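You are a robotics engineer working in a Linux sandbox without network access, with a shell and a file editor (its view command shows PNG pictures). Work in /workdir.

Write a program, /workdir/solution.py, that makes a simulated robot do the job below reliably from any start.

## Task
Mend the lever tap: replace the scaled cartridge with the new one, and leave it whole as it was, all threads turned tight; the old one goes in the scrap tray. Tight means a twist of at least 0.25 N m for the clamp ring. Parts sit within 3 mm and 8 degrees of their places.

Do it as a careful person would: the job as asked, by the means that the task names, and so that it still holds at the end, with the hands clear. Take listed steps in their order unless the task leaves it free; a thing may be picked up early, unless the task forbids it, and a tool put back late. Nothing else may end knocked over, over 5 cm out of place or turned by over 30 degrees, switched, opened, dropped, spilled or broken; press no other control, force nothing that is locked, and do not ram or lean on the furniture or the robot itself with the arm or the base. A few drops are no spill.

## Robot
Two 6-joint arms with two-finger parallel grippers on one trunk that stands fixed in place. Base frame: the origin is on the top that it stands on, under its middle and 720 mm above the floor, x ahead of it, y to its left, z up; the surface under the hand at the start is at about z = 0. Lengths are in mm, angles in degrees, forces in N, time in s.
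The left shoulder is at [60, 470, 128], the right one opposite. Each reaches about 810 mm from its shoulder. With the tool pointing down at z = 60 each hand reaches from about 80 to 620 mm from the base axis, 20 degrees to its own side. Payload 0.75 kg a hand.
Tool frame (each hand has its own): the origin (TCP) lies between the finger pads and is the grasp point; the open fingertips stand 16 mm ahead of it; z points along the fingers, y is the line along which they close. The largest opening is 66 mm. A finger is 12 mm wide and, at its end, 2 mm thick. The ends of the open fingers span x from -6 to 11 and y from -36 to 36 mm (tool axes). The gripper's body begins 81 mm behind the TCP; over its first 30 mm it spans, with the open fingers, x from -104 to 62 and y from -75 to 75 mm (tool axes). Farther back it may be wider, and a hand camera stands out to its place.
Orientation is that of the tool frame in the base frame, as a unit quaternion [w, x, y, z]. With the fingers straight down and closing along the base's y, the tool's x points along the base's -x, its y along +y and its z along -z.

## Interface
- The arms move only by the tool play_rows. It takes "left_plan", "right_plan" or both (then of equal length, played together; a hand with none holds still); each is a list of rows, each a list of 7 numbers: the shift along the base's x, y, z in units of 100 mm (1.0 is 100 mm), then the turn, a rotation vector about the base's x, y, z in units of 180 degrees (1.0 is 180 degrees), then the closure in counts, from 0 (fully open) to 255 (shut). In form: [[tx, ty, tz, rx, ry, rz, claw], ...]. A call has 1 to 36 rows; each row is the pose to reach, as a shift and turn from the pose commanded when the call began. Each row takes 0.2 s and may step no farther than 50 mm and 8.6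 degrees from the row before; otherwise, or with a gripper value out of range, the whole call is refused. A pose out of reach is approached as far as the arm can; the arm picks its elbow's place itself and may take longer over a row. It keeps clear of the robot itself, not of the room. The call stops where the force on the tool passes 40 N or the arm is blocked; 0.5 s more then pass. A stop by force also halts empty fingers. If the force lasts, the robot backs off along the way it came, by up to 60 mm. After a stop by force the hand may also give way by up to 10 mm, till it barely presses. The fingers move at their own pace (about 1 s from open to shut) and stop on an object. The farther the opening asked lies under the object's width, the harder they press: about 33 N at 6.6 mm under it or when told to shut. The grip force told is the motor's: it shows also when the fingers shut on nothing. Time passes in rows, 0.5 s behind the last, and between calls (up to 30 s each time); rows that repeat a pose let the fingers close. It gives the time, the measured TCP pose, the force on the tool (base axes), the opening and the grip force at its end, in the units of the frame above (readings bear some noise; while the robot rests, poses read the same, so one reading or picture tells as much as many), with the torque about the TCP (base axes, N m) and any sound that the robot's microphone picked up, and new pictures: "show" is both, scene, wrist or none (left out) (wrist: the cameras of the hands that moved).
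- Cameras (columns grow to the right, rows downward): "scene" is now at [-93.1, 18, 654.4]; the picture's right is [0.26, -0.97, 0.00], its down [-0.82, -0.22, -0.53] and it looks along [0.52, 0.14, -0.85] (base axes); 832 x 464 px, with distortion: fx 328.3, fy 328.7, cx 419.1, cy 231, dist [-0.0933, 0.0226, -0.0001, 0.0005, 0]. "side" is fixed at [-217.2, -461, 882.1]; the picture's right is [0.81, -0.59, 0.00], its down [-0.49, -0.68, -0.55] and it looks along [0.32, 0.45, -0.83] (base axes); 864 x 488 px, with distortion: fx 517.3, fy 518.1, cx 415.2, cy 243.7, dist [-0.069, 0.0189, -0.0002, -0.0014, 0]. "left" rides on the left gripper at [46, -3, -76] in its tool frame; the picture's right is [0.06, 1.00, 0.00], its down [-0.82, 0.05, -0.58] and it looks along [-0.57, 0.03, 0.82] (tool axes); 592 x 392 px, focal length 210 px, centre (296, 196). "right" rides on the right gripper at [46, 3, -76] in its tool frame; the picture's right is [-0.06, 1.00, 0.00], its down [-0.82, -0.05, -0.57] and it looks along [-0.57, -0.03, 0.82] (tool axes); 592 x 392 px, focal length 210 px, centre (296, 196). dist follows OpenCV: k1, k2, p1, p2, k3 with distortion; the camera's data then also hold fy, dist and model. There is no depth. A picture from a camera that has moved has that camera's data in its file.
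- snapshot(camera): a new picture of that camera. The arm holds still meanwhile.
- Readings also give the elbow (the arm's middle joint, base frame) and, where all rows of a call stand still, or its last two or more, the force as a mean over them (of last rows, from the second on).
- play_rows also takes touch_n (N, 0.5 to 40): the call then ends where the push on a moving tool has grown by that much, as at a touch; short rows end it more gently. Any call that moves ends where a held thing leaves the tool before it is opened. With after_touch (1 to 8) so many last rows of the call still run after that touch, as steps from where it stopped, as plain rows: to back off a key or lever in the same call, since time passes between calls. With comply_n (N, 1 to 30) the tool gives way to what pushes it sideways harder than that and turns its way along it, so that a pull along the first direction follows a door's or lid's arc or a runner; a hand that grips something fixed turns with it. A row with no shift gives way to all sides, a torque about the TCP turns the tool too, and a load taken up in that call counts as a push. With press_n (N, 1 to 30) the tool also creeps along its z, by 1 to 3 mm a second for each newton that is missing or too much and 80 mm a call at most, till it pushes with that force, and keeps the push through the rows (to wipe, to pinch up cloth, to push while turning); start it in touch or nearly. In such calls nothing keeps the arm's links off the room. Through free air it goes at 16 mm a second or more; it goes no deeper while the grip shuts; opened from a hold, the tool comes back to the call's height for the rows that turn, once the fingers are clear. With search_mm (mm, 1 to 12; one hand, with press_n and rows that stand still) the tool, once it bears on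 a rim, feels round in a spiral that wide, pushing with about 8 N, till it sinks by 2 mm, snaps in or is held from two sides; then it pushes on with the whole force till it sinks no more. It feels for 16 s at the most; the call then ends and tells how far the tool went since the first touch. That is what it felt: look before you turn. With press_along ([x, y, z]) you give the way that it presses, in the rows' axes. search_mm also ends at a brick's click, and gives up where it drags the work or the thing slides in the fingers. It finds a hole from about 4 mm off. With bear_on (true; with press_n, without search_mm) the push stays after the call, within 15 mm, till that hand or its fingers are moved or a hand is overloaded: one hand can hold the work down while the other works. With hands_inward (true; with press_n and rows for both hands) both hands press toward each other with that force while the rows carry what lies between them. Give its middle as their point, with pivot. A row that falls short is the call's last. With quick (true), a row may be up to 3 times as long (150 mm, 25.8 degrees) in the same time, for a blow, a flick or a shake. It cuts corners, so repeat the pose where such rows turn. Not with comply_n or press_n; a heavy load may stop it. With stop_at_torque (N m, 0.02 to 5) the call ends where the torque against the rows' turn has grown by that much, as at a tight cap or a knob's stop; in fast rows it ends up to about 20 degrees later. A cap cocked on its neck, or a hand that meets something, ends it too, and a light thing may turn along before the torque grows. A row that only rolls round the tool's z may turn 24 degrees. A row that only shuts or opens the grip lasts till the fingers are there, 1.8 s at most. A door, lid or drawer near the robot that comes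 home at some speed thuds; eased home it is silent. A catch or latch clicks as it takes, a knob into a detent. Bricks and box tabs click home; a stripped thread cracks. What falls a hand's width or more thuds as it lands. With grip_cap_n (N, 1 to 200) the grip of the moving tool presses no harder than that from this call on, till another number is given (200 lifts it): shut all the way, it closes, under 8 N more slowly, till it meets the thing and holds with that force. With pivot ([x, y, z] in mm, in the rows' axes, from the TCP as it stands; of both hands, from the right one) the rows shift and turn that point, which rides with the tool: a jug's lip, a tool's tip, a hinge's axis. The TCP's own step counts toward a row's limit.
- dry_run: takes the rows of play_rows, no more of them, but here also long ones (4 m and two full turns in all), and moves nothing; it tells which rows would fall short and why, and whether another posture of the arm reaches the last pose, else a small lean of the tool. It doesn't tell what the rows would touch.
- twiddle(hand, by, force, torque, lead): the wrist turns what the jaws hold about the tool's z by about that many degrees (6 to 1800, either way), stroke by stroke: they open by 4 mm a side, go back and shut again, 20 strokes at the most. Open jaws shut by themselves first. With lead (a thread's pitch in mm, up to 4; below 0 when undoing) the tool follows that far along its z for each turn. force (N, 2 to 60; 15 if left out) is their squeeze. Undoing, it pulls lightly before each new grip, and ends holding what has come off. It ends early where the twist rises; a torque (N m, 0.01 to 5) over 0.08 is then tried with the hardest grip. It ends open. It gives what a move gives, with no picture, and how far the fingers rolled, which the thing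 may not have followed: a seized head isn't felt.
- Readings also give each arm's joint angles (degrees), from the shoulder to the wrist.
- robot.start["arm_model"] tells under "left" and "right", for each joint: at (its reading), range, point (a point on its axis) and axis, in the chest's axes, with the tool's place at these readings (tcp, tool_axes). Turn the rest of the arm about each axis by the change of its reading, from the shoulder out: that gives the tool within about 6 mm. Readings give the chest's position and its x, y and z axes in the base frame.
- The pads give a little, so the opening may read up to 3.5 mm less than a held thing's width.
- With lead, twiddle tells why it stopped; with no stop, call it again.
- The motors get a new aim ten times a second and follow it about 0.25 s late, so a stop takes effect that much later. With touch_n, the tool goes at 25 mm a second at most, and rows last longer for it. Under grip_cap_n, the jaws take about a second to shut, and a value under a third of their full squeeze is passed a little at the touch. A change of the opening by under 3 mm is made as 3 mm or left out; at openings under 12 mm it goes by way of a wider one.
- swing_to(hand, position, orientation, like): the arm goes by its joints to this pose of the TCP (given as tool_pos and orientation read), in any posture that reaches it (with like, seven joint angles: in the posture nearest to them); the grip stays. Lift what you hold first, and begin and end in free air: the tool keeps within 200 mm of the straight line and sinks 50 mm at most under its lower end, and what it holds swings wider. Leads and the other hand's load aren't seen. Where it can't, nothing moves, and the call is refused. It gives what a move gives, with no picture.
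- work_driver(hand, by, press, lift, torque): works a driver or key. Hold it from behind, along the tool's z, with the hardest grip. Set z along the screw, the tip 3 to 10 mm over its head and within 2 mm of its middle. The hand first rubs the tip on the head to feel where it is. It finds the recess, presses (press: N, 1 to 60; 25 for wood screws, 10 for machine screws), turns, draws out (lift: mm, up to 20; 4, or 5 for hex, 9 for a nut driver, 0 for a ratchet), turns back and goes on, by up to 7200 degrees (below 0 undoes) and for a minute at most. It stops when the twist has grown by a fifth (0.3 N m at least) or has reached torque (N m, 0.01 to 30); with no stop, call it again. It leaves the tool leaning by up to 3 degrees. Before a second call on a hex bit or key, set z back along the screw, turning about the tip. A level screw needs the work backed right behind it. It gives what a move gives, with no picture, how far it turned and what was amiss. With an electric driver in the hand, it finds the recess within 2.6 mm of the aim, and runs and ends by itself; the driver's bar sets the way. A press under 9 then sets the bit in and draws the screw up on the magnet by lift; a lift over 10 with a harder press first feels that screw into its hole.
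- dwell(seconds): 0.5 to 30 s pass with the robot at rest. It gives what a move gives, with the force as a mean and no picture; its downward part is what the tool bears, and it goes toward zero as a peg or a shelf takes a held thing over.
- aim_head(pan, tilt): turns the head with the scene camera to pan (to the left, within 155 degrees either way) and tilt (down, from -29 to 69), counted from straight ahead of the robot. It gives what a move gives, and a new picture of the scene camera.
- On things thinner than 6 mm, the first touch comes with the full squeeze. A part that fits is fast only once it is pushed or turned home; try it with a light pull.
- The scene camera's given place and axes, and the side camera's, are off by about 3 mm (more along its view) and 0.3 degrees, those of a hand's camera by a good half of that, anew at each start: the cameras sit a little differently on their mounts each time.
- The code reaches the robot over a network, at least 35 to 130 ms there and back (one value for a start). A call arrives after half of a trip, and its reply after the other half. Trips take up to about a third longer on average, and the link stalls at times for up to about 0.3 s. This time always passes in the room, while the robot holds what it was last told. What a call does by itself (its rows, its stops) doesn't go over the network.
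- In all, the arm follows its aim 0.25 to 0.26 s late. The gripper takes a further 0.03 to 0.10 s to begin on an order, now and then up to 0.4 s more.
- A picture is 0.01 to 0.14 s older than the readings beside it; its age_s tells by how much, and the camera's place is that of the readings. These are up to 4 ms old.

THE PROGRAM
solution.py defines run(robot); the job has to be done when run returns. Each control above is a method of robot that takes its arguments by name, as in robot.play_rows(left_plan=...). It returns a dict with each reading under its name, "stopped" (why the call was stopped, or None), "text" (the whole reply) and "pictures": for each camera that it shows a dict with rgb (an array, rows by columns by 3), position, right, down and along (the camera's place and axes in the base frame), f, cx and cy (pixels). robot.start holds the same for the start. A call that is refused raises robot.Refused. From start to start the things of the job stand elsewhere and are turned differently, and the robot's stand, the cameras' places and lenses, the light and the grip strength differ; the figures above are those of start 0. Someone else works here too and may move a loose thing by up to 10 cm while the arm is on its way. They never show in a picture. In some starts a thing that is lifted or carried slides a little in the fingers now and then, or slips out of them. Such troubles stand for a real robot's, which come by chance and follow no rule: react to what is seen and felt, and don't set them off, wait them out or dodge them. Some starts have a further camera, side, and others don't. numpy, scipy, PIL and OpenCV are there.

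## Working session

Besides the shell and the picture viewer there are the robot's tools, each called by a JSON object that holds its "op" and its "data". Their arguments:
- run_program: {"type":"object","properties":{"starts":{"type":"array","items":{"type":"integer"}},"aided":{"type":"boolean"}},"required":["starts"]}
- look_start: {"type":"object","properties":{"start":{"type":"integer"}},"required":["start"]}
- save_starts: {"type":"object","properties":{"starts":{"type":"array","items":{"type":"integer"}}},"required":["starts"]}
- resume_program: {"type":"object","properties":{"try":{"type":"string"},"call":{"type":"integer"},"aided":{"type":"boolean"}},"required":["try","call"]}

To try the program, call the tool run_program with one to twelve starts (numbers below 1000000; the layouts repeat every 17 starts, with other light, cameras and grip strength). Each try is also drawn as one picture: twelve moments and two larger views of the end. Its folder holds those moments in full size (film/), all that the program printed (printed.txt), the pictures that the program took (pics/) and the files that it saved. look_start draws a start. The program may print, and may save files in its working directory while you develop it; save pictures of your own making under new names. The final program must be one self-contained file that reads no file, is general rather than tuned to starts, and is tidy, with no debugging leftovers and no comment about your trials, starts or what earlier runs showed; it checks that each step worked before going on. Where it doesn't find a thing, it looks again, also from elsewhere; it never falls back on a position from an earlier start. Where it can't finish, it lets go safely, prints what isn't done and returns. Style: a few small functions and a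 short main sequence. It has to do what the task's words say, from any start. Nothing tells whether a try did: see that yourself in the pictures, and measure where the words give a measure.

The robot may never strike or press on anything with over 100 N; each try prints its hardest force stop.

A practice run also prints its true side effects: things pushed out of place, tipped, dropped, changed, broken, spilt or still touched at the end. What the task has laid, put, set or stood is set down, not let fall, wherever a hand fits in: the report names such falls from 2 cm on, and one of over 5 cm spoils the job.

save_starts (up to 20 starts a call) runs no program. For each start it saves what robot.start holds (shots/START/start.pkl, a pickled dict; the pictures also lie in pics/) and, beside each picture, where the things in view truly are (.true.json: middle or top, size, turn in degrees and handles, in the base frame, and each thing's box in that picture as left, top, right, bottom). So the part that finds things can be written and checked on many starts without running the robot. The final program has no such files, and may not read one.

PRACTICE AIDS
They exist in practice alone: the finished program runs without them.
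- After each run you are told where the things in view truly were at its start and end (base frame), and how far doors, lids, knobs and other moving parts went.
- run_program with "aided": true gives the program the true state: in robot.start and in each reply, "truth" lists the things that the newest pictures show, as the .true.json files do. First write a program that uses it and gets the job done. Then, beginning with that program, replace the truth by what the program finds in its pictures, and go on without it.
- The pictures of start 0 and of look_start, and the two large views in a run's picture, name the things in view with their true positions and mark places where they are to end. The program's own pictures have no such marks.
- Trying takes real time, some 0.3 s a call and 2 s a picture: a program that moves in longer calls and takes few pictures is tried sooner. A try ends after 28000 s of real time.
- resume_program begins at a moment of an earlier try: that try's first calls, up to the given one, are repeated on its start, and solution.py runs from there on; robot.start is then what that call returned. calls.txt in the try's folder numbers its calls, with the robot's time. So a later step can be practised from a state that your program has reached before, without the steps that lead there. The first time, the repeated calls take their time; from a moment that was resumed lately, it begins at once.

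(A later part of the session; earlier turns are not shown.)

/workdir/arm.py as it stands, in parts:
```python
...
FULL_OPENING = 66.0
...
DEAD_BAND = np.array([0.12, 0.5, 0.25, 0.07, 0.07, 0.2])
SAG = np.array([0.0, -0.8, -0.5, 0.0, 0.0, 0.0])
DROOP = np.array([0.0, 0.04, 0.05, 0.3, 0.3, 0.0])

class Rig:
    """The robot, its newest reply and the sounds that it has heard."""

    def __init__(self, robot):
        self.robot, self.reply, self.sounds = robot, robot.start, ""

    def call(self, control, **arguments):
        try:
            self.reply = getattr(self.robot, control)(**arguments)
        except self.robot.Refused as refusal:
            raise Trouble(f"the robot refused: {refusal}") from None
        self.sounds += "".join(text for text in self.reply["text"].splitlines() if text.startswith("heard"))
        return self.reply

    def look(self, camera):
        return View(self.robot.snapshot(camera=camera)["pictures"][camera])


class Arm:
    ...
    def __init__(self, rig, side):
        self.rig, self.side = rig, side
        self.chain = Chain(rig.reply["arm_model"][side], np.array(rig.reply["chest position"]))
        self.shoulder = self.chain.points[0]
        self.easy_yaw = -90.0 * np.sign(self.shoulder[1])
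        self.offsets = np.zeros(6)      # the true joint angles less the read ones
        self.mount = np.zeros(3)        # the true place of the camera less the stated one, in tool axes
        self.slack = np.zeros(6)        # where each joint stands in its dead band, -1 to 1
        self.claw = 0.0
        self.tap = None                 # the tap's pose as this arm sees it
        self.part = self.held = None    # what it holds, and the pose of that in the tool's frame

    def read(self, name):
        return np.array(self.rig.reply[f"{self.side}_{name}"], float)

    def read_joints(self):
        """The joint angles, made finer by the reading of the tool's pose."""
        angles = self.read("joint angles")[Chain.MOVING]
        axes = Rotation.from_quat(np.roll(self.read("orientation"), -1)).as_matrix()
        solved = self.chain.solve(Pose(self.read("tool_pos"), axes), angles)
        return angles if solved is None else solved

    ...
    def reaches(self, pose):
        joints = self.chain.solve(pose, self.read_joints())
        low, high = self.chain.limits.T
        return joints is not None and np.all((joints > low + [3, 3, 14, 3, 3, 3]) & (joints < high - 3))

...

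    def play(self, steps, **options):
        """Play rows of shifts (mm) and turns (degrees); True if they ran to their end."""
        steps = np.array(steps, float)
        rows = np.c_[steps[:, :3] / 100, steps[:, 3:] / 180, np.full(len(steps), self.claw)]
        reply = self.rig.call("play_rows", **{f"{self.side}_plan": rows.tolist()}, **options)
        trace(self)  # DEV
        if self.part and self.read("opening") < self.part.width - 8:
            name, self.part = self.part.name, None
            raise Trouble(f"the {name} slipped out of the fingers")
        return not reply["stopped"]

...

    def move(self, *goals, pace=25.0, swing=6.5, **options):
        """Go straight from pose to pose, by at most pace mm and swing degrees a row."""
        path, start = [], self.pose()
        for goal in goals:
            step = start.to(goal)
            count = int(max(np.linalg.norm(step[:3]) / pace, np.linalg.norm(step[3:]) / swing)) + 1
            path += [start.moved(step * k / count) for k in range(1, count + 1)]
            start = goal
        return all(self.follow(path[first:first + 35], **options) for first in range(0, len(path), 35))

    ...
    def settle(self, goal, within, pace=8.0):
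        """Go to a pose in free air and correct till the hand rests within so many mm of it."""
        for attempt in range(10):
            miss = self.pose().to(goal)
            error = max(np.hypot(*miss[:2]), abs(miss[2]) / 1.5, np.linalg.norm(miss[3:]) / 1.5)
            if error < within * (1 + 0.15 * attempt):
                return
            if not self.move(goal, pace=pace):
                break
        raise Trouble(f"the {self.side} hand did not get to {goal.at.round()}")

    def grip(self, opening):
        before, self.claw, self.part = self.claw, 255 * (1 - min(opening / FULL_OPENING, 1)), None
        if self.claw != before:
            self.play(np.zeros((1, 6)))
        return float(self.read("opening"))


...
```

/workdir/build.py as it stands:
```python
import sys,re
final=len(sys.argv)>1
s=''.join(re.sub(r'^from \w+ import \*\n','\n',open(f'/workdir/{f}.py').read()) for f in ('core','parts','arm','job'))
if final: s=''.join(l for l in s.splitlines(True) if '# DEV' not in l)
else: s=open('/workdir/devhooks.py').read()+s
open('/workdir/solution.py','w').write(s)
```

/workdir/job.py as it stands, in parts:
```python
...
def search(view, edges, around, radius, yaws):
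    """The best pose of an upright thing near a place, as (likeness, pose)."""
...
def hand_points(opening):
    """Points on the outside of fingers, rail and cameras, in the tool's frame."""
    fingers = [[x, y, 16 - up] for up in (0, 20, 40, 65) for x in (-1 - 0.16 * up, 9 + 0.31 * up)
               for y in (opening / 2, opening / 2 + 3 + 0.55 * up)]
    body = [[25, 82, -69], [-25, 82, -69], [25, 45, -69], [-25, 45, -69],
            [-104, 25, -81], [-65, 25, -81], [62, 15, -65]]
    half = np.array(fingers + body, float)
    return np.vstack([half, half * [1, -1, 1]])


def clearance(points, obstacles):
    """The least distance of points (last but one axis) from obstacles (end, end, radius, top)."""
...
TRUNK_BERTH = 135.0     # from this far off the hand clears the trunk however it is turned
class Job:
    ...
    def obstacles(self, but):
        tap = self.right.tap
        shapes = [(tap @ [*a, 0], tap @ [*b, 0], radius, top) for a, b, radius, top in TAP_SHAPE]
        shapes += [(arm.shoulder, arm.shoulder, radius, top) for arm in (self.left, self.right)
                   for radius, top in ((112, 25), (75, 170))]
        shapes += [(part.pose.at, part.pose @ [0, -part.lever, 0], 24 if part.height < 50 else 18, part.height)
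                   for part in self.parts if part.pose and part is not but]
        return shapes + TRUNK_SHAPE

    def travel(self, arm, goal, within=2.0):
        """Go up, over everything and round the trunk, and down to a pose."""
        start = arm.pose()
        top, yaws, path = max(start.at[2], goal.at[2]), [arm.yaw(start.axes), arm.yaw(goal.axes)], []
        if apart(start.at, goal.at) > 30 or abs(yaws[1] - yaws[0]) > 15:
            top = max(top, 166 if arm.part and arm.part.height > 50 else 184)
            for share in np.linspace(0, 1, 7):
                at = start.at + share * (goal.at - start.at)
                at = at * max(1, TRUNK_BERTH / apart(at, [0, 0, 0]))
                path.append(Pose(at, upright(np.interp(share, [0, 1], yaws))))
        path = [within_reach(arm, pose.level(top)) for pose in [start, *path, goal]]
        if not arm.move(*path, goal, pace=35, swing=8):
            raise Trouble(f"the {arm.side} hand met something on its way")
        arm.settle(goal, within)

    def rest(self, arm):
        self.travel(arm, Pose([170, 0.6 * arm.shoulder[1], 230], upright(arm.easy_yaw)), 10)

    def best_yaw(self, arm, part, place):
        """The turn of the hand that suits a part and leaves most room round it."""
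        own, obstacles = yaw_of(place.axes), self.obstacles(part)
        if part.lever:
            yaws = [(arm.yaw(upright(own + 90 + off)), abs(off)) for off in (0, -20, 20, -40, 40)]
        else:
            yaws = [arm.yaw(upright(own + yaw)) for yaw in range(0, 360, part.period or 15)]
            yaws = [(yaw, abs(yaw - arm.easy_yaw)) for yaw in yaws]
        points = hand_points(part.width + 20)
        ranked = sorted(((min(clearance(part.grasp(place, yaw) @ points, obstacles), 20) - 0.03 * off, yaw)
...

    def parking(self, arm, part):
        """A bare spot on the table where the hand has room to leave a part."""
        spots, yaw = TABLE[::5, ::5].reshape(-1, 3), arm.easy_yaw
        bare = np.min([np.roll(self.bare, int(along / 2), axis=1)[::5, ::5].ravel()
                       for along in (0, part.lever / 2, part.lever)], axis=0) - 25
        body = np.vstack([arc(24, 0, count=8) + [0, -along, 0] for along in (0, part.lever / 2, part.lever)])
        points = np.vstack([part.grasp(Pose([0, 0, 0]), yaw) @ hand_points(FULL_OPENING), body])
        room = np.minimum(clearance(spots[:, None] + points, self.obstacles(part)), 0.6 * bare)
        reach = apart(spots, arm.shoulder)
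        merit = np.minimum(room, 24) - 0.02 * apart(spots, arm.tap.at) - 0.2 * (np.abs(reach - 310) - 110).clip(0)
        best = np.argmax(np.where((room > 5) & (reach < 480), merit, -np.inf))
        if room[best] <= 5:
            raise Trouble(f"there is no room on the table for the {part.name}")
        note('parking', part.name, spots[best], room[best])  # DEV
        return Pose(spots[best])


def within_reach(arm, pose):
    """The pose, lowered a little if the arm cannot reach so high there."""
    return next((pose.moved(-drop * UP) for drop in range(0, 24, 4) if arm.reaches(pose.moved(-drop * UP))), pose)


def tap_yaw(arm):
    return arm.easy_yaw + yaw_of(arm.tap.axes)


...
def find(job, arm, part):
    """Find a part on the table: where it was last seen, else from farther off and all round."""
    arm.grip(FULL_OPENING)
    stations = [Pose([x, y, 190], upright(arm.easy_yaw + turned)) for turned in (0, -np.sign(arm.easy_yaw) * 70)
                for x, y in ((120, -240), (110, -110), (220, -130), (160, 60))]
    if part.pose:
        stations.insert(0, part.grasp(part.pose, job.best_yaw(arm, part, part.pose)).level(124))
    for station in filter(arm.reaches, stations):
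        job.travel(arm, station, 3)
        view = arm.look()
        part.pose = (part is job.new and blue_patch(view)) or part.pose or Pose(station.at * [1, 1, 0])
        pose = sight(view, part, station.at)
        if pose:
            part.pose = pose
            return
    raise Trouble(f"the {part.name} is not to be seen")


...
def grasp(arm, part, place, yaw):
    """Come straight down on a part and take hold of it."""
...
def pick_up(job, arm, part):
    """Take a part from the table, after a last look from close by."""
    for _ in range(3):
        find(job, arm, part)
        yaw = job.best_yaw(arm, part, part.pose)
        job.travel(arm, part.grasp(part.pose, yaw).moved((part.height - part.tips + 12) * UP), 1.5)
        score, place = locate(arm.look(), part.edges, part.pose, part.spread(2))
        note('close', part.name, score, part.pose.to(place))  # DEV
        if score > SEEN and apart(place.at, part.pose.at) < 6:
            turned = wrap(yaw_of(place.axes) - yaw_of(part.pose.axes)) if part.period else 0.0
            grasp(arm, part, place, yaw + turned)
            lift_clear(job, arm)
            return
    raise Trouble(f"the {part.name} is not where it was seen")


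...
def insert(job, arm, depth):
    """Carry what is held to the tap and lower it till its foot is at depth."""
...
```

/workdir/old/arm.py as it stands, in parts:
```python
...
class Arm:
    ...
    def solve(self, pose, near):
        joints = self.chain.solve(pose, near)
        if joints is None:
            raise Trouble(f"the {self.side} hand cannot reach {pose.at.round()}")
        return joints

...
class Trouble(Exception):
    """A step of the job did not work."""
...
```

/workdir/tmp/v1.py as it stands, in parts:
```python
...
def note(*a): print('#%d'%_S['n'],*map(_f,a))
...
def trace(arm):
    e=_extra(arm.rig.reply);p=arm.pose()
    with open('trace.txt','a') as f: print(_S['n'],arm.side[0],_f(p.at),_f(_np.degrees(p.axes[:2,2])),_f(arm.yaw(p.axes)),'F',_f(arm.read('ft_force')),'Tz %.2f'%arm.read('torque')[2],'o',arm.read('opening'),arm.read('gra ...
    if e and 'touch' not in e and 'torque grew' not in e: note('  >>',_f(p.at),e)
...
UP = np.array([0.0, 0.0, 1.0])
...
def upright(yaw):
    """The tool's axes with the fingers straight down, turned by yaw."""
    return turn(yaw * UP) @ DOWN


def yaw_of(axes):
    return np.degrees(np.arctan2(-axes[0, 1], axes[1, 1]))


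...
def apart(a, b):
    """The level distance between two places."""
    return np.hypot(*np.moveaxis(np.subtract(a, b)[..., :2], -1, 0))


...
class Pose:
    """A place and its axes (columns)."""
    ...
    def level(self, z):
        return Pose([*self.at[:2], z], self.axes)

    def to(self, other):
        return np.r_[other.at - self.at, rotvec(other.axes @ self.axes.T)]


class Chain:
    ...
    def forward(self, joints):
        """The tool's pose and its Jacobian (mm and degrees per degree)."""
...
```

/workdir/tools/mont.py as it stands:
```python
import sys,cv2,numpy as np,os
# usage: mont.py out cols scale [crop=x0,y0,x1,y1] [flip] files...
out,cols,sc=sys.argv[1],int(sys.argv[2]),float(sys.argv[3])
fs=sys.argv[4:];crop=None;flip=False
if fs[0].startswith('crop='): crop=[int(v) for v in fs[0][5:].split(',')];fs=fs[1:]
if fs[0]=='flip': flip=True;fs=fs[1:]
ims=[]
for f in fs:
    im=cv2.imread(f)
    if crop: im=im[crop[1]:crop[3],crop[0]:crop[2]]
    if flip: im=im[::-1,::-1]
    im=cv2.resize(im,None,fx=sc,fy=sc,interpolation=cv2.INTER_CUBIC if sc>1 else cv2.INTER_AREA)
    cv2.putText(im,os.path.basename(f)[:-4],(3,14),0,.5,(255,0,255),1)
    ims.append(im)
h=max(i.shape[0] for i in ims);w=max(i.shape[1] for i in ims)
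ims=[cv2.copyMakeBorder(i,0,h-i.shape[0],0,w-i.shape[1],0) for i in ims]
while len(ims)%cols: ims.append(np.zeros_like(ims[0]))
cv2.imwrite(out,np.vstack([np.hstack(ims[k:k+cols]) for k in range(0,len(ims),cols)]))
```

```bash
cd /workdir && python3 - <<'E'
s=open('arm.py').read()
s=s.replace('''        self.offsets = np.zeros(6)      #''','''        self.home = Pose([170, 0.6 * self.shoulder[1], 230], upright(self.easy_yaw))
        self.home_joints = self.chain.solve(self.home, self.read_joints())
        self.offsets = np.zeros(6)      #''')
s=s.replace('''        joints = self.chain.solve(pose, self.read_joints())
        low, high''','''        joints = self.chain.solve(pose, self.home_joints)
        low, high''')
a=s.index('    def play(self');b=s.index('    def move(self')
s=s[:a]+'''    def plan(self, steps, claw):
        steps = np.array(steps, float)
        return {f"{self.side}_plan": np.c_[steps[:, :3] / 100, steps[:, 3:] / 180, np.full(len(steps), claw)].tolist()}

    def play(self, steps, **options):
        """Play rows of shifts (mm) and turns (degrees); True if they ran to their end."""
        reply = self.rig.call("play_rows", **self.plan(steps, self.claw), **options)
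        trace(self)  # DEV
        if self.part and self.read("opening") < self.part.width - 8:
            name, self.part = self.part.name, None
            raise Trouble(f"the {name} slipped out of the fingers")
        return not reply["stopped"]

    def command(self, joints, slack):
        """The pose that has to be commanded for the joints to truly stand so."""
        tool, jacobian = self.chain.forward(joints)
        droop = np.cross(tool.axes[:, 0], UP) @ jacobian[3:] * DROOP
        return self.chain.forward(joints - self.offsets + slack * DEAD_BAND + SAG + droop)[0]

    def steps(self, path):
        """The steps to command for a path of poses, and the joints' slack after them."""
        joints, slack, steps = self.read_joints() + self.offsets, self.slack, []
        start = self.command(joints, slack)
        for pose in path:
            ahead = self.chain.solve(pose, joints)
            if ahead is None:
                raise Trouble(f"the {self.side} hand cannot reach {pose.at.round()}")
            slack, joints = np.clip(slack + (ahead - joints) / 0.08, -1, 1), ahead
            steps.append(start.to(self.command(joints, slack)))
        return steps, slack

    def can_follow(self, path, opening):
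        """Whether the arm gets through a path without meeting the robot or its limits."""
        return all(map(self.reaches, path)) and "fall short" not in self.rig.robot.dry_run(
            **self.plan(self.steps(path)[0], claw_for(opening)))["text"]

    def follow(self, path, **options):
        """Pass through poses, one a row. A push that the hand now exerts stays."""
        steps, self.slack = self.steps(path)
        return self.play(steps + steps[-1:], **options)

'''+s[b:]
s=s.replace('''self.claw, 255 * (1 - min(opening / FULL_OPENING, 1)), None''','''self.claw, claw_for(opening), None''')
s=s.replace('''class Rig:''','''def claw_for(opening):
    return 255 * (1 - min(opening / FULL_OPENING, 1))


class Rig:''')
s=s.replace('''            if not self.move(goal, pace=pace):
                break''','''            if not self.move(goal, pace=pace) or (attempt and "out of reach" in self.rig.reply["text"]):
                break''')
open('arm.py','w').write(s)

s=open('job.py').read()
a=s.index('    def travel(self');b=s.index('    def parking(self')
s=s[:a]+'''    def travel(self, arm, goal, within=2.0):
        if not arm.move(*route(arm, goal), pace=35, swing=8):
            raise Trouble(f"the {arm.side} hand met something on its way")
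        arm.settle(goal, within)

    def rest(self, arm):
        self.travel(arm, arm.home, 10)

    def best_yaw(self, arm, part, place):
        """The turn of the hand that suits a part and leaves most room round it."""
        own, obstacles = yaw_of(place.axes), self.obstacles(part)
        if part.lever:
            yaws = [(arm.yaw(upright(own + 90 + off)), abs(off)) for off in (0, -20, 20, -40, 40)]
        else:
            yaws = [arm.yaw(upright(own + yaw)) for yaw in range(0, 360, part.period or 6)]
            yaws = [(yaw, abs(yaw - arm.easy_yaw)) for yaw in yaws]
        points = hand_points(part.width + 20)
        ranked = sorted(((min(clearance(part.grasp(place, yaw) @ points, obstacles), 20) - 0.03 * off, yaw)
                         for yaw, off in yaws), reverse=True)
        for room, yaw in ranked:
            goal = part.grasp(place, yaw)
            if room > -8 and arm.reaches(goal) and arm.can_follow(route(arm, goal), part.width + 20):
                note('yaw', part.name, yaw, room)  # DEV
                return yaw
        raise Trouble(f"there is no room for the hand at the {part.name}")

'''+s[b:]
a=s.index('def within_reach');b=s.index('def tap_yaw')
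s=s[:a]+'''def within_reach(arm, pose, floor=160):
    """The pose, lowered if the arm cannot reach so high there."""
    return next(filter(arm.reaches, map(pose.level, np.arange(pose.at[2], floor, -4))), pose.level(min(floor, pose.at[2])))


def off_trunk(at):
    return at * np.r_[[max(1, TRUNK_BERTH / apart(at, [0, 0, 0]))] * 2, 1]


def route(arm, goal):
    """The way to a pose: up, over everything and round the trunk, and down."""
    start = arm.pose()
    yaws, path = [arm.yaw(start.axes), arm.yaw(goal.axes)], []
    if apart(start.at, goal.at) < 30 and abs(yaws[1] - yaws[0]) < 15:
        ends = [pose.level(max(start.at[2], goal.at[2])) for pose in (start, goal)]
    else:
        cruise = 166 if arm.part and arm.part.height > 50 else 184
        ends = [pose.level(max(pose.at[2], cruise)) for pose in (start, goal)]
        path = [Pose(off_trunk(ends[0].at + share * (ends[1].at - ends[0].at)), upright(np.interp(share, [0, 1], yaws)))
                for share in np.linspace(0, 1, 7)]
    return [within_reach(arm, pose) for pose in (ends[0], *path, ends[1])] + [goal]


'''+s[b:]
s=s.replace('''for radius, top in ((112, 25), (75, 170))]''','''for radius, top in ((116, 60), (75, 170))]''')
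s=s.replace('''        stations.insert(0, part.grasp(part.pose, job.best_yaw(arm, part, part.pose)).level(124))''','''        at = off_trunk(part.pose.at)
        stations.insert(0, Pose(at, upright(arm.easy_yaw)).level(124 if apart(at, part.pose.at) < 1 and apart(at, arm.tap.at) > 130 else 184))''')
s=s.replace('''    body = [[25, 82, -69], [-25, 82, -69], [25, 45, -69], [-25, 45, -69],
            [-104, 25, -81], [-65, 25, -81], [62, 15, -65]]
''','''    body = [[25, 82, -69], [-25, 82, -69], [25, 45, -69], [-25, 45, -69],
            [-104, 25, -81], [-85, 50, -81], [-65, 25, -81], [62, 15, -65]]
''')
open('job.py','w').write(s)
E
python3 build.py; grep -n "def find" -A 22 job.py | head -40; python3 tools/mont.py tmp/a.png 2 1 runs/024_start1/film/*11*.png runs/024_start4/film/*11*.png; ls runs/024_start1/film
```

```text
224:def find(job, arm, part):
225-    """Find a part on the table: where it was last seen, else from farther off and all round."""
226-    arm.grip(FULL_OPENING)
227-    stations = [Pose([x, y, 190], upright(arm.easy_yaw + turned)) for turned in (0, -np.sign(arm.easy_yaw) * 70)
228-                for x, y in ((120, -240), (110, -110), (220, -130), (160, 60))]
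229-    if part.pose:
230-        at = off_trunk(part.pose.at)
231-        stations.insert(0, Pose(at, upright(arm.easy_yaw)).level(124 if apart(at, part.pose.at) < 1 and apart(at, arm.tap.at) > 130 else 184))
232-    for station in filter(arm.reaches, stations):
233-        job.travel(arm, station, 3)
234-        view = arm.look()
235-        part.pose = (part is job.new and blue_patch(view)) or part.pose or Pose(station.at * [1, 1, 0])
236-        pose = sight(view, part, station.at)
237-        if pose:
238-            part.pose = pose
239-            return
240-    raise Trouble(f"the {part.name} is not to be seen")
241-
242-
243-def see_held(arm):
244-    """Measure how the part lies in the fingers."""
245-    view, part = arm.look(), arm.part
246-    pads = view.tool @ Pose([4, 0, 11])
--
437:def find_tray(job, arm):
438-    for station in ([140, 240], [170, 190], [140, 290]):
439-        job.travel(arm, Pose([*(job.tray.at[:2] if job.tray else station), 166], upright(arm.easy_yaw)), 4)
440-        score, tray = search(arm.look(), tray_edges, arm.pose().at * [1, 1, 0], 125, range(-90, 90, 10))
441-        note('tray', score, tray.at, yaw_of(tray.axes))  # DEV
442-        job.tray = tray if score > 0.45 else None
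443-        if job.tray:
444-            return tray
445-    raise Trouble("the scrap tray is not to be seen")
446-
447-
448-def scrap_old(job):
449-    """Lift the old cartridge out and stand it in the scrap tray."""
450-    arm, old = job.left, job.old
451-    place = inspect(job, arm, old)
452-    if not place:
00_0s.png
01_23s.png
02_42s.png
03_60s.png
04_74s.png
05_97s.png
06_119s.png
07_149s.png
08_180s.png
09_206s.png
10_264s.png
11_290s.png
```

```bash
cd /workdir && python3 - <<'E'
s=open('job.py').read()
a=s.index('        at = off_trunk(part.pose.at)');b=s.index('    for station in filter(arm.reaches, stations)')
s=s[:a]+'''        yaw = job.best_yaw(arm, part, part.pose)
        stations.insert(0, Pose(off_trunk(part.pose.at), upright(arm.easy_yaw)).level(184) if yaw is None else
                        part.grasp(part.pose, yaw).level(124))
'''+s[b:]
s=s.replace('''                return yaw
        raise Trouble(f"there is no room for the hand at the {part.name}")
''','''                return yaw
        return None
''')
s=s.replace('''        yaw = job.best_yaw(arm, part, part.pose)
        job.travel(arm, part.grasp''','''        yaw = job.best_yaw(arm, part, part.pose)
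        if yaw is None:
            raise Trouble(f"there is no room for the hand at the {part.name}")
        job.travel(arm, part.grasp''')
open('job.py','w').write(s)
E
python3 build.py; cat > tools/sumry.py <<'E'
import sys,glob,re
for d in sorted(glob.glob(f'/workdir/runs/{sys.argv[1]}_start*'),key=lambda d:int(d.split('start')[1])):
    s=int(d.split('start')[1]);L=open(d+'/printed.txt').read().splitlines()
    print('---',s,'layout',s%17,L[-1][:150])
    pat=sys.argv[2] if len(sys.argv)>2 else 'TROUBLE|>>(?!.*heard: (pop|snap)$)'
    for l in L:
        if re.search(pat,l): print('   ',l[:200])
E
```

```text
(no output)
```

{"op": "run_program", "data": {"starts": [18,19,20,21,22,23,24,25,26,27,28,29]}}

```text
start 18: the program ran to its end; ended at 195 s after 115 calls; force stops 0; side effects: none; picture: runs/026_start18/film.png
truly, at the start (base frame, mm): new cartridge middle [25.0, -99.0, 37.0], turned 123.0 degrees; dome cover middle [123.0, -20.0, 113.0], turned -90.0 degrees; tap handle middle [123.0, -57.0, 139.0], turned -90.0 degrees; tap scrap top [138.0, 240.0, 4.0], turned -90.0 degrees; lever tap leaflet middle [408.0, -171.0, 133.0], turned -110.0 degrees; scrap tray middle [138.0, 240.0, 14.0], turned -90.0 degrees
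truly, at the end (base frame, mm): new cartridge middle [25.0, -99.0, 37.0], turned 123.0 degrees; clamp ring middle [123.0, -20.0, 110.0], turned -92.0 degrees; dome cover middle [269.0, -430.0, 10.0], turned -91.0 degrees; tap handle middle [-13.0, -221.0, 16.0], turned -92.0 degrees; scaled cartridge middle [123.0, -20.0, 104.0], turned -90.0 degrees; tap scrap top [138.0, 240.0, 4.0], turned -90.0 degrees; scrap tray middle [138.0, 240.0, 14.0], turned -90.0 degrees; lever tap leaflet middle [408.0, -171.0, 133.0], turned -110.0 degrees
#0 == find the tap
#1 survey 0.61 [126.7 -22.5 -0.1] 0.62
#1 == clear the left hand
#2 == sight the tap with the right hand
#10 cal right [0.7 2.1 -1.4] [-0.8 0.5 0.1 2.1 -0.9 -3.3] [126.1 -18.7 0.0] [[0.56, 0.68], [0.56, 0.81], [0.51, 0.61], [0.66, 0.51]]
#10 == pull the handle off
#14 inspect handle 0.66 [0.4 0.5 -2.3] 1.51
#20 grasp handle 41.20 [0.1 0.9 -0.5 0.2 0.0 -0.4]
#21   >> [127.6 -14.0 169.9] heard: pop
#21 pull handle [1.1 -0.6 31.7] 41.2 [-1.0 0.4 -7.2]
#22 parking handle [-10.0 -180.0 0.0] 25.00
#25 down handle [0.6 -1.0 -1.3 -0.1 -0.1 -0.4]
#28 sight handle 0.63 [-9.2 -182.1 -1.1] -0.35
#28 == pull the dome cover off
#32 inspect dome cover 0.73 [0.2 -0.5 1.2] 0.50
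#38 grasp dome cover 47.80 [-0.3 -1.3 -0.3 -0.3 0.1 0.0]
#39   >> [127.6 -15.4 174.2] heard: pop
#39 pull dome cover [1.3 0.6 54.1] 47.8 [-0.2 -0.2 -5.6]
#40 parking dome cover [270.0 -430.0 0.0] 24.08
#43 down dome cover [-0.1 -0.6 -2.0 -0.1 0.1 -0.1]
#46 sight dome cover 0.80 [269.8 -429.8 -2.2] -0.09
#46 == unscrew the clamp ring
#50 inspect clamp ring 0.65 [0.1 0.1 -0.3] 59.85
#57 undo [0.5 -0.5 122.2] [0.1 1.9 0.1 0.9 0.1 0.0] 35.1 [-0.5 1.9 -18.3]
#63 undo [-0.2 0.6 123.1] [0.2 -0.5 -0.0 0.4 0.1 -0.1] 35.1 [0.9 3.9 -14.6]
#70 undo [0.2 0.0 122.6] [0.0 0.9 0.1 0.4 0.4 -0.1] 35.1 [0.0 4.3 -16.6]
#76 undo [-0.3 0.9 123.1] [-0.0 -1.0 0.0 0.2 0.3 -0.1] 35.1 [-0.6 -4.7 -20.0]
#82 undo [-0.3 0.8 121.7] [0.0 -0.6 0.1 0.7 -0.1 -0.6] 35.1 [-0.8 6.6 -10.4]
#86 undo [-0.6 1.5 126.5] [0.2 -1.5 -0.2 -0.4 0.1 0.2] 35.4 [-2.0 -2.6 -15.9]
#92 undo [0.2 0.1 125.1] [-0.1 0.8 0.0 0.2 0.2 -0.2] 35.1 [1.2 2.0 -14.7]
#98 undo [0.5 -0.8 125.8] [0.3 2.5 0.2 0.8 0.1 -0.3] 35.1 [0.8 4.5 -16.7]
#105 undo [0.2 -0.1 125.8] [0.1 1.5 0.1 -0.3 0.4 0.1] 35.4 [-0.8 -5.6 -17.8]
#110 TROUBLE the fingers missed the clamp ring's flats
Stopped: the fingers missed the clamp ring's flats. Not done: unscrew the clamp ring, clear the right hand, sight the tap with the left hand, scrap the old cartridge, fit the new cartridge, screw the clamp ring tight, press the dome cover on, press the handle on, take the hands away.

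start 19: the program ran to its end; ended at 302 s after 183 calls; force stops 0; side effects: tap cartridge is still touched; picture: runs/026_start19/film.png
truly, at the start (base frame, mm): new cartridge middle [13.0, -119.0, 37.0], turned -159.0 degrees; dome cover middle [123.0, 30.0, 113.0], turned -90.0 degrees; tap handle middle [123.0, -7.0, 139.0], turned -90.0 degrees; tap scrap top [138.0, 290.0, 4.0], turned -90.0 degrees; scrap tray middle [138.0, 290.0, 14.0], turned -90.0 degrees; lever tap leaflet middle [379.0, 25.0, 133.0], turned -88.0 degrees
truly, at the end (base frame, mm): new cartridge middle [121.0, 30.0, 144.0], turned -112.0 degrees; clamp ring middle [184.0, -279.0, 10.0], turned 60.0 degrees; dome cover middle [233.0, -217.0, 10.0], turned -89.0 degrees; tap handle middle [13.0, -246.0, 16.0], turned -90.0 degrees; scaled cartridge middle [136.0, 289.0, 41.0], turned -85.0 degrees; tap scrap top [138.0, 290.0, 4.0], turned -90.0 degrees; scrap tray middle [138.0, 290.0, 14.0], turned -90.0 degrees; lever tap leaflet middle [379.0, 25.0, 133.0], turned -88.0 degrees
0 1.1] -0.70
#26 == pull the dome cover off
#30 inspect dome cover 0.73 [0.0 0.1 1.1] -0.52
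#34 grasp dome cover 47.90 [-0.1 0.3 -1.4 0.0 -0.1 -0.1]
#35   >> [124.6 32.0 170.0] heard: pop
#35 pull dome cover [-0.0 -0.6 50.8] 47.9 [-2.4 -8.8 -4.2]
#36 parking dome cover [230.0 -220.0 0.0] 25.74
#39 down dome cover [0.3 0.3 -2.3 -0.0 0.1 -0.1]
#42 sight dome cover 0.71 [230.8 -220.1 -0.9] -0.09
#42 == unscrew the clamp ring
#45 inspect clamp ring 0.64 [-0.5 -1.1 2.5] 3.69
#51 undo [0.3 -1.1 124.4] [0.0 2.1 -0.2 0.7 0.0 -0.3] 35.3 [-1.5 -4.1 -17.1]
#56 undo [-0.3 0.2 124.0] [-0.1 -0.0 0.0 0.1 0.0 -0.2] 35.3 [-1.8 -8.5 -16.2]
#63 undo [1.2 -2.1 124.1] [-0.3 4.1 -0.0 1.1 0.0 0.0] 35.3 [-1.3 -4.6 -14.0]
#69 undo [0.5 -1.7 124.3] [0.0 3.2 -0.2 1.6 -0.2 -0.1] 35.3 [-0.9 -5.7 -13.7]
#74 undo [-0.6 0.2 125.4] [0.3 -0.5 -0.0 -0.1 0.5 0.1] 35.3 [0.1 -0.8 -9.8]
#81 undo [0.5 -0.9 125.1] [-0.4 1.8 0.1 0.9 -0.1 -0.4] 35.3 [0.0 7.9 -7.1]
#87 undo [-0.4 0.4 128.1] [-0.3 -0.9 -0.2 0.9 -0.5 0.1] 35.3 [-1.0 -7.7 -8.2]
#94 undo [0.8 -1.7 127.3] [-0.0 3.4 0.2 0.7 0.6 -0.3] 35.3 [0.0 2.6 -12.4]
#101 undo [1.3 -2.2 127.3] [-0.4 4.4 0.1 1.0 0.5 0.1] 35.3 [-0.9 -0.9 -15.5]
#107 undo [0.9 -1.7 130.0] [-1.2 1.4 8.7 0.2 0.3 0.3] 35.3 [-0.8 -2.8 -7.2]
#110 parking clamp ring [180.0 -280.0 0.0] 26.35
#113 down clamp ring [0.4 0.7 2.8 0.1 0.2 -0.1]
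#116 sight clamp ring 0.87 [180.9 -281.5 -0.9] 149.45
#116 == clear the right hand
#117 == sight the tap with the left hand
#125 cal left [0.6 -2.9 -0.2] [-0.7 -0.4 0.1 3.3 -1.8 2.0] [124.6 27.6 0.0] [[0.73, 0.72], [0.69, 0.76], [0.67, 0.61], [0.58, 0.57]]
#125 == scrap the old cartridge
#128 inspect old cartridge 0.80 [0.2 1.7 0.5] 0.02
#134 grasp old cartridge 22.70 [0.3 0.2 -0.1 0.4 -0.2 0.3]
#138 tray 0.47 [140.4 288.1 0.1] 0.11
#141 down old cartridge [0.1 -0.5 0.8 0.1 0.1 -0.3]
#145 tray 0.89 [141.2 288.0 0.3] [140.4 287.7 4.0]
#146 == fit the new cartridge
#151 rim 0.73 [-0.1 -0.2 -0.7]
#152 yaw new cartridge 42.00 17.51
#155 sight new cartridge 0.85 [11.5 -118.6 0.9] -0.00
#156 yaw new cartridge 42.00 18.56
#158 close new cartridge 0.85 [-0.3 0.1 0.3 0.0 -0.0 0.0]
#161 grasp new cartridge 22.70 [0.1 -0.3 0.9 0.2 -0.0 0.0]
#165 held new cartridge 0.75 [3.6 -0.3 57.6] [-0.4 -0.3 2.6 0.0 0.3 -0.0]
#179 TROUBLE the right hand did not get to [124.  31. 163.]
Stopped: the right hand did not get to [124.  31. 163.]. Not done: fit the new cartridge, screw the clamp ring tight, press the dome cover on, press the handle on, take the hands away.

start 20: the program ran to its end; ended at 626 s after 386 calls; force stops 0; side effects: none; picture: runs/026_start20/film.png
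truly, at the start (base frame, mm): new cartridge middle [256.0, -117.0, 37.0], turned 107.0 degrees; dome cover middle [173.0, -20.0, 113.0], turned -90.0 degrees; tap handle middle [173.0, -57.0, 139.0], turned -90.0 degrees; tap scrap top [188.0, 240.0, 4.0], turned -90.0 degrees; lever tap leaflet middle [483.0, 18.0, 133.0], turned -96.0 degrees; scrap tray middle [188.0, 240.0, 14.0], turned -90.0 degrees
truly, at the end (base frame, mm): new cartridge middle [173.0, -20.0, 104.0], turned 155.0 degrees; clamp ring middle [173.0, -20.0, 106.0], turned 61.0 degrees; dome cover middle [173.0, -20.0, 113.0], turned -85.0 degrees; tap handle middle [172.0, -57.0, 139.0], turned -91.0 degrees; scaled cartridge middle [188.0, 240.0, 41.0], turned -89.0 degrees; tap scrap top [188.0, 240.0, 4.0], turned -90.0 degrees; scrap tray middle [188.0, 240.0, 14.0], turned -90.0 degrees; lever tap leaflet middle [483.0, 18.0, 133.0], turned -96.0 degrees
0.1 0.6] 91.57
#272 inspect clamp ring 0.80 [0.3 0.0 -0.5] 32.22
#272 == press the dome cover on
#273 yaw dome cover 89.94 20.00
#276 sight dome cover 0.80 [300.7 -209.9 1.2] -0.06
#277 yaw dome cover 89.94 20.00
#279 close dome cover 0.82 [-0.5 -0.2 -0.3 0.0 -0.0 0.0]
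#281 grasp dome cover 47.90 [-0.5 0.7 0.1 -0.1 0.3 0.0]
#284 held dome cover 0.84 [4.8 -0.1 19.3] [0.8 -0.1 0.8 0.1 -0.2 -0.0]
#293 entry dome cover [0.2 0.5 1.0 -0.1 -0.1 0.1]
#294 sink 10.64 10.54 [-0.6 5.4 133.9] [2.6 7.2 6.4]
#295 sink 6.13 5.14 [-0.8 6.0 129.4] [-0.7 -1.9 1.2]
#296 sink 2.63 0.63 [-1.1 5.5 125.9] [0.9 2.7 7.3]
#297 sink 2.43 -2.87 [-1.1 5.4 125.7] [0.8 1.1 8.9]
#299 sink 2.43 -3.00 [-1.0 5.3 125.7] [0.3 -0.9 6.4]
#301 sink 2.12 -3.00 [-0.9 5.2 125.4] [-0.2 -2.0 4.3]
#304 held dome cover 0.84 [6.4 -0.3 18.9] [1.6 -0.2 -0.4 0.2 9.0 -0.0]
#312 entry dome cover [0.5 0.3 -0.7 -0.1 -0.0 0.1]
#313 sink 9.21 8.81 [0.3 3.1 132.8] [1.2 0.0 2.9]
#314 sink 4.40 3.71 [0.1 3.2 128.0] [1.3 0.5 2.2]
#315 sink 0.20 -1.10 [-0.4 3.3 123.8] [2.2 1.2 4.7]
#321 inspect dome cover 0.72 [-0.1 -0.1 1.4] 0.86
#328 press 13 [0.9 5.8 33.6] [1.1 5.4 10.6] 
#329 press 16 [0.9 5.8 33.6] [0.2 2.7 14.4] 
#330 press 19 [0.9 5.7 33.5] [1.1 1.5 15.3] 
#331 press 22 [0.9 5.6 33.5] [-0.2 -1.4 18.2] 
#332   >> [174.5 -13.7 137.5] heard: snap
#332 press 25 [0.5 5.1 32.3] [-0.6 -1.7 18.6] heard: snap
#337 inspect dome cover 0.72 [-0.3 -0.2 0.5] 0.86
#337 == press the handle on
#338 yaw handle 89.90 20.00
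#340 sight handle 0.67 [50.3 -148.1 -1.0] 0.21
#341 yaw handle 90.21 20.00
#343 close handle 0.62 [0.0 -0.4 0.2 0.0 -0.0 -0.3]
#346 grasp handle 41.20 [0.7 -0.4 0.3 -0.1 0.0 0.1]
#349 held handle 0.52 [3.4 -0.2 17.8] [-0.6 -0.2 -0.2 -0.3 -1.9 1.0]
#356 entry handle [0.3 -0.2 0.2 -0.0 0.1 0.3]
#357 sink 15.98 15.20 [0.6 4.8 157.6] [0.3 -0.3 1.4]
#358 sink 12.68 10.48 [0.1 5.1 154.3] [0.3 3.6 5.5]
#359 sink 8.88 7.18 [0.0 4.7 150.5] [0.3 1.6 2.1]
#360 sink 4.48 3.38 [-0.1 5.0 146.1] [0.1 1.4 2.3]
#361 sink 1.28 -1.02 [0.0 5.0 142.9] [-1.2 0.4 2.0]
#362 sink -1.02 -3.00 [0.0 4.9 140.6] [0.5 3.8 4.6]
#369 inspect handle 0.64 [0.7 0.6 -0.7] 0.31
#375 press 13 [0.3 5.3 42.3] [-0.2 4.7 13.6] 
#376 press 16 [0.3 5.3 42.3] [-1.6 3.0 16.1] 
#377 press 19 [0.2 5.3 42.3] [-0.6 1.5 18.0] 
#378 press 22 [0.2 5.2 42.3] [-1.7 0.1 19.6] 
#379   >> [174.4 -13.3 164.9] heard: snap
#379 press 25 [-0.1 5.0 41.3] [-0.6 0.1 21.6] heard: snap
#385 inspect handle 0.65 [0.1 0.6 -2.2] 0.48
#385 == take the hands away
The tap is mended.

start 21: the program ran to its end; ended at 632 s after 395 calls; force stops 0; side effects: none; picture: runs/026_start21/film.png
truly, at the start (base frame, mm): new cartridge middle [102.0, -348.0, 37.0], turned 30.0 degrees; dome cover middle [173.0, -20.0, 113.0], turned -90.0 degrees; tap handle middle [173.0, -57.0, 139.0], turned -90.0 degrees; tap scrap top [188.0, 240.0, 4.0], turned -90.0 degrees; lever tap leaflet middle [419.0, -133.0, 133.0], turned -86.0 degrees; scrap tray middle [188.0, 240.0, 14.0], turned -90.0 degrees
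truly, at the end (base frame, mm): new cartridge middle [173.0, -20.0, 104.0], turned 48.0 degrees; clamp ring middle [173.0, -20.0, 106.0], turned 60.0 degrees; dome cover middle [173.0, -20.0, 113.0], turned -91.0 degrees; tap handle middle [172.0, -57.0, 139.0], turned -91.0 degrees; scaled cartridge middle [189.0, 239.0, 41.0], turned -88.0 degrees; tap scrap top [188.0, 240.0, 4.0], turned -90.0 degrees; scrap tray middle [188.0, 240.0, 14.0], turned -90.0 degrees; lever tap leaflet middle [419.0, -133.0, 133.0], turned -86.0 degrees
.1] 35.3
#260 screw [0.5 1.2 120.8] -29.46 [-0.0 0.2 0.1] 35.3
#266 screw [0.9 0.8 122.3] -29.38 [-0.1 -0.0 0.1] 35.3
#271 screw [0.6 1.1 120.5] -29.50 [0.6 0.1 0.1] 35.3
#276 screw [-1.0 1.8 123.6] -28.43 [-0.1 0.2 0.6] 35.3
#282 snug [-0.1 0.2 0.1] 88.91
#283 snug [-0.1 0.4 0.4] 88.91
#284 snug [-0.1 0.5 0.8] 88.83
#289 inspect clamp ring 0.79 [-0.1 0.9 1.4] 31.30
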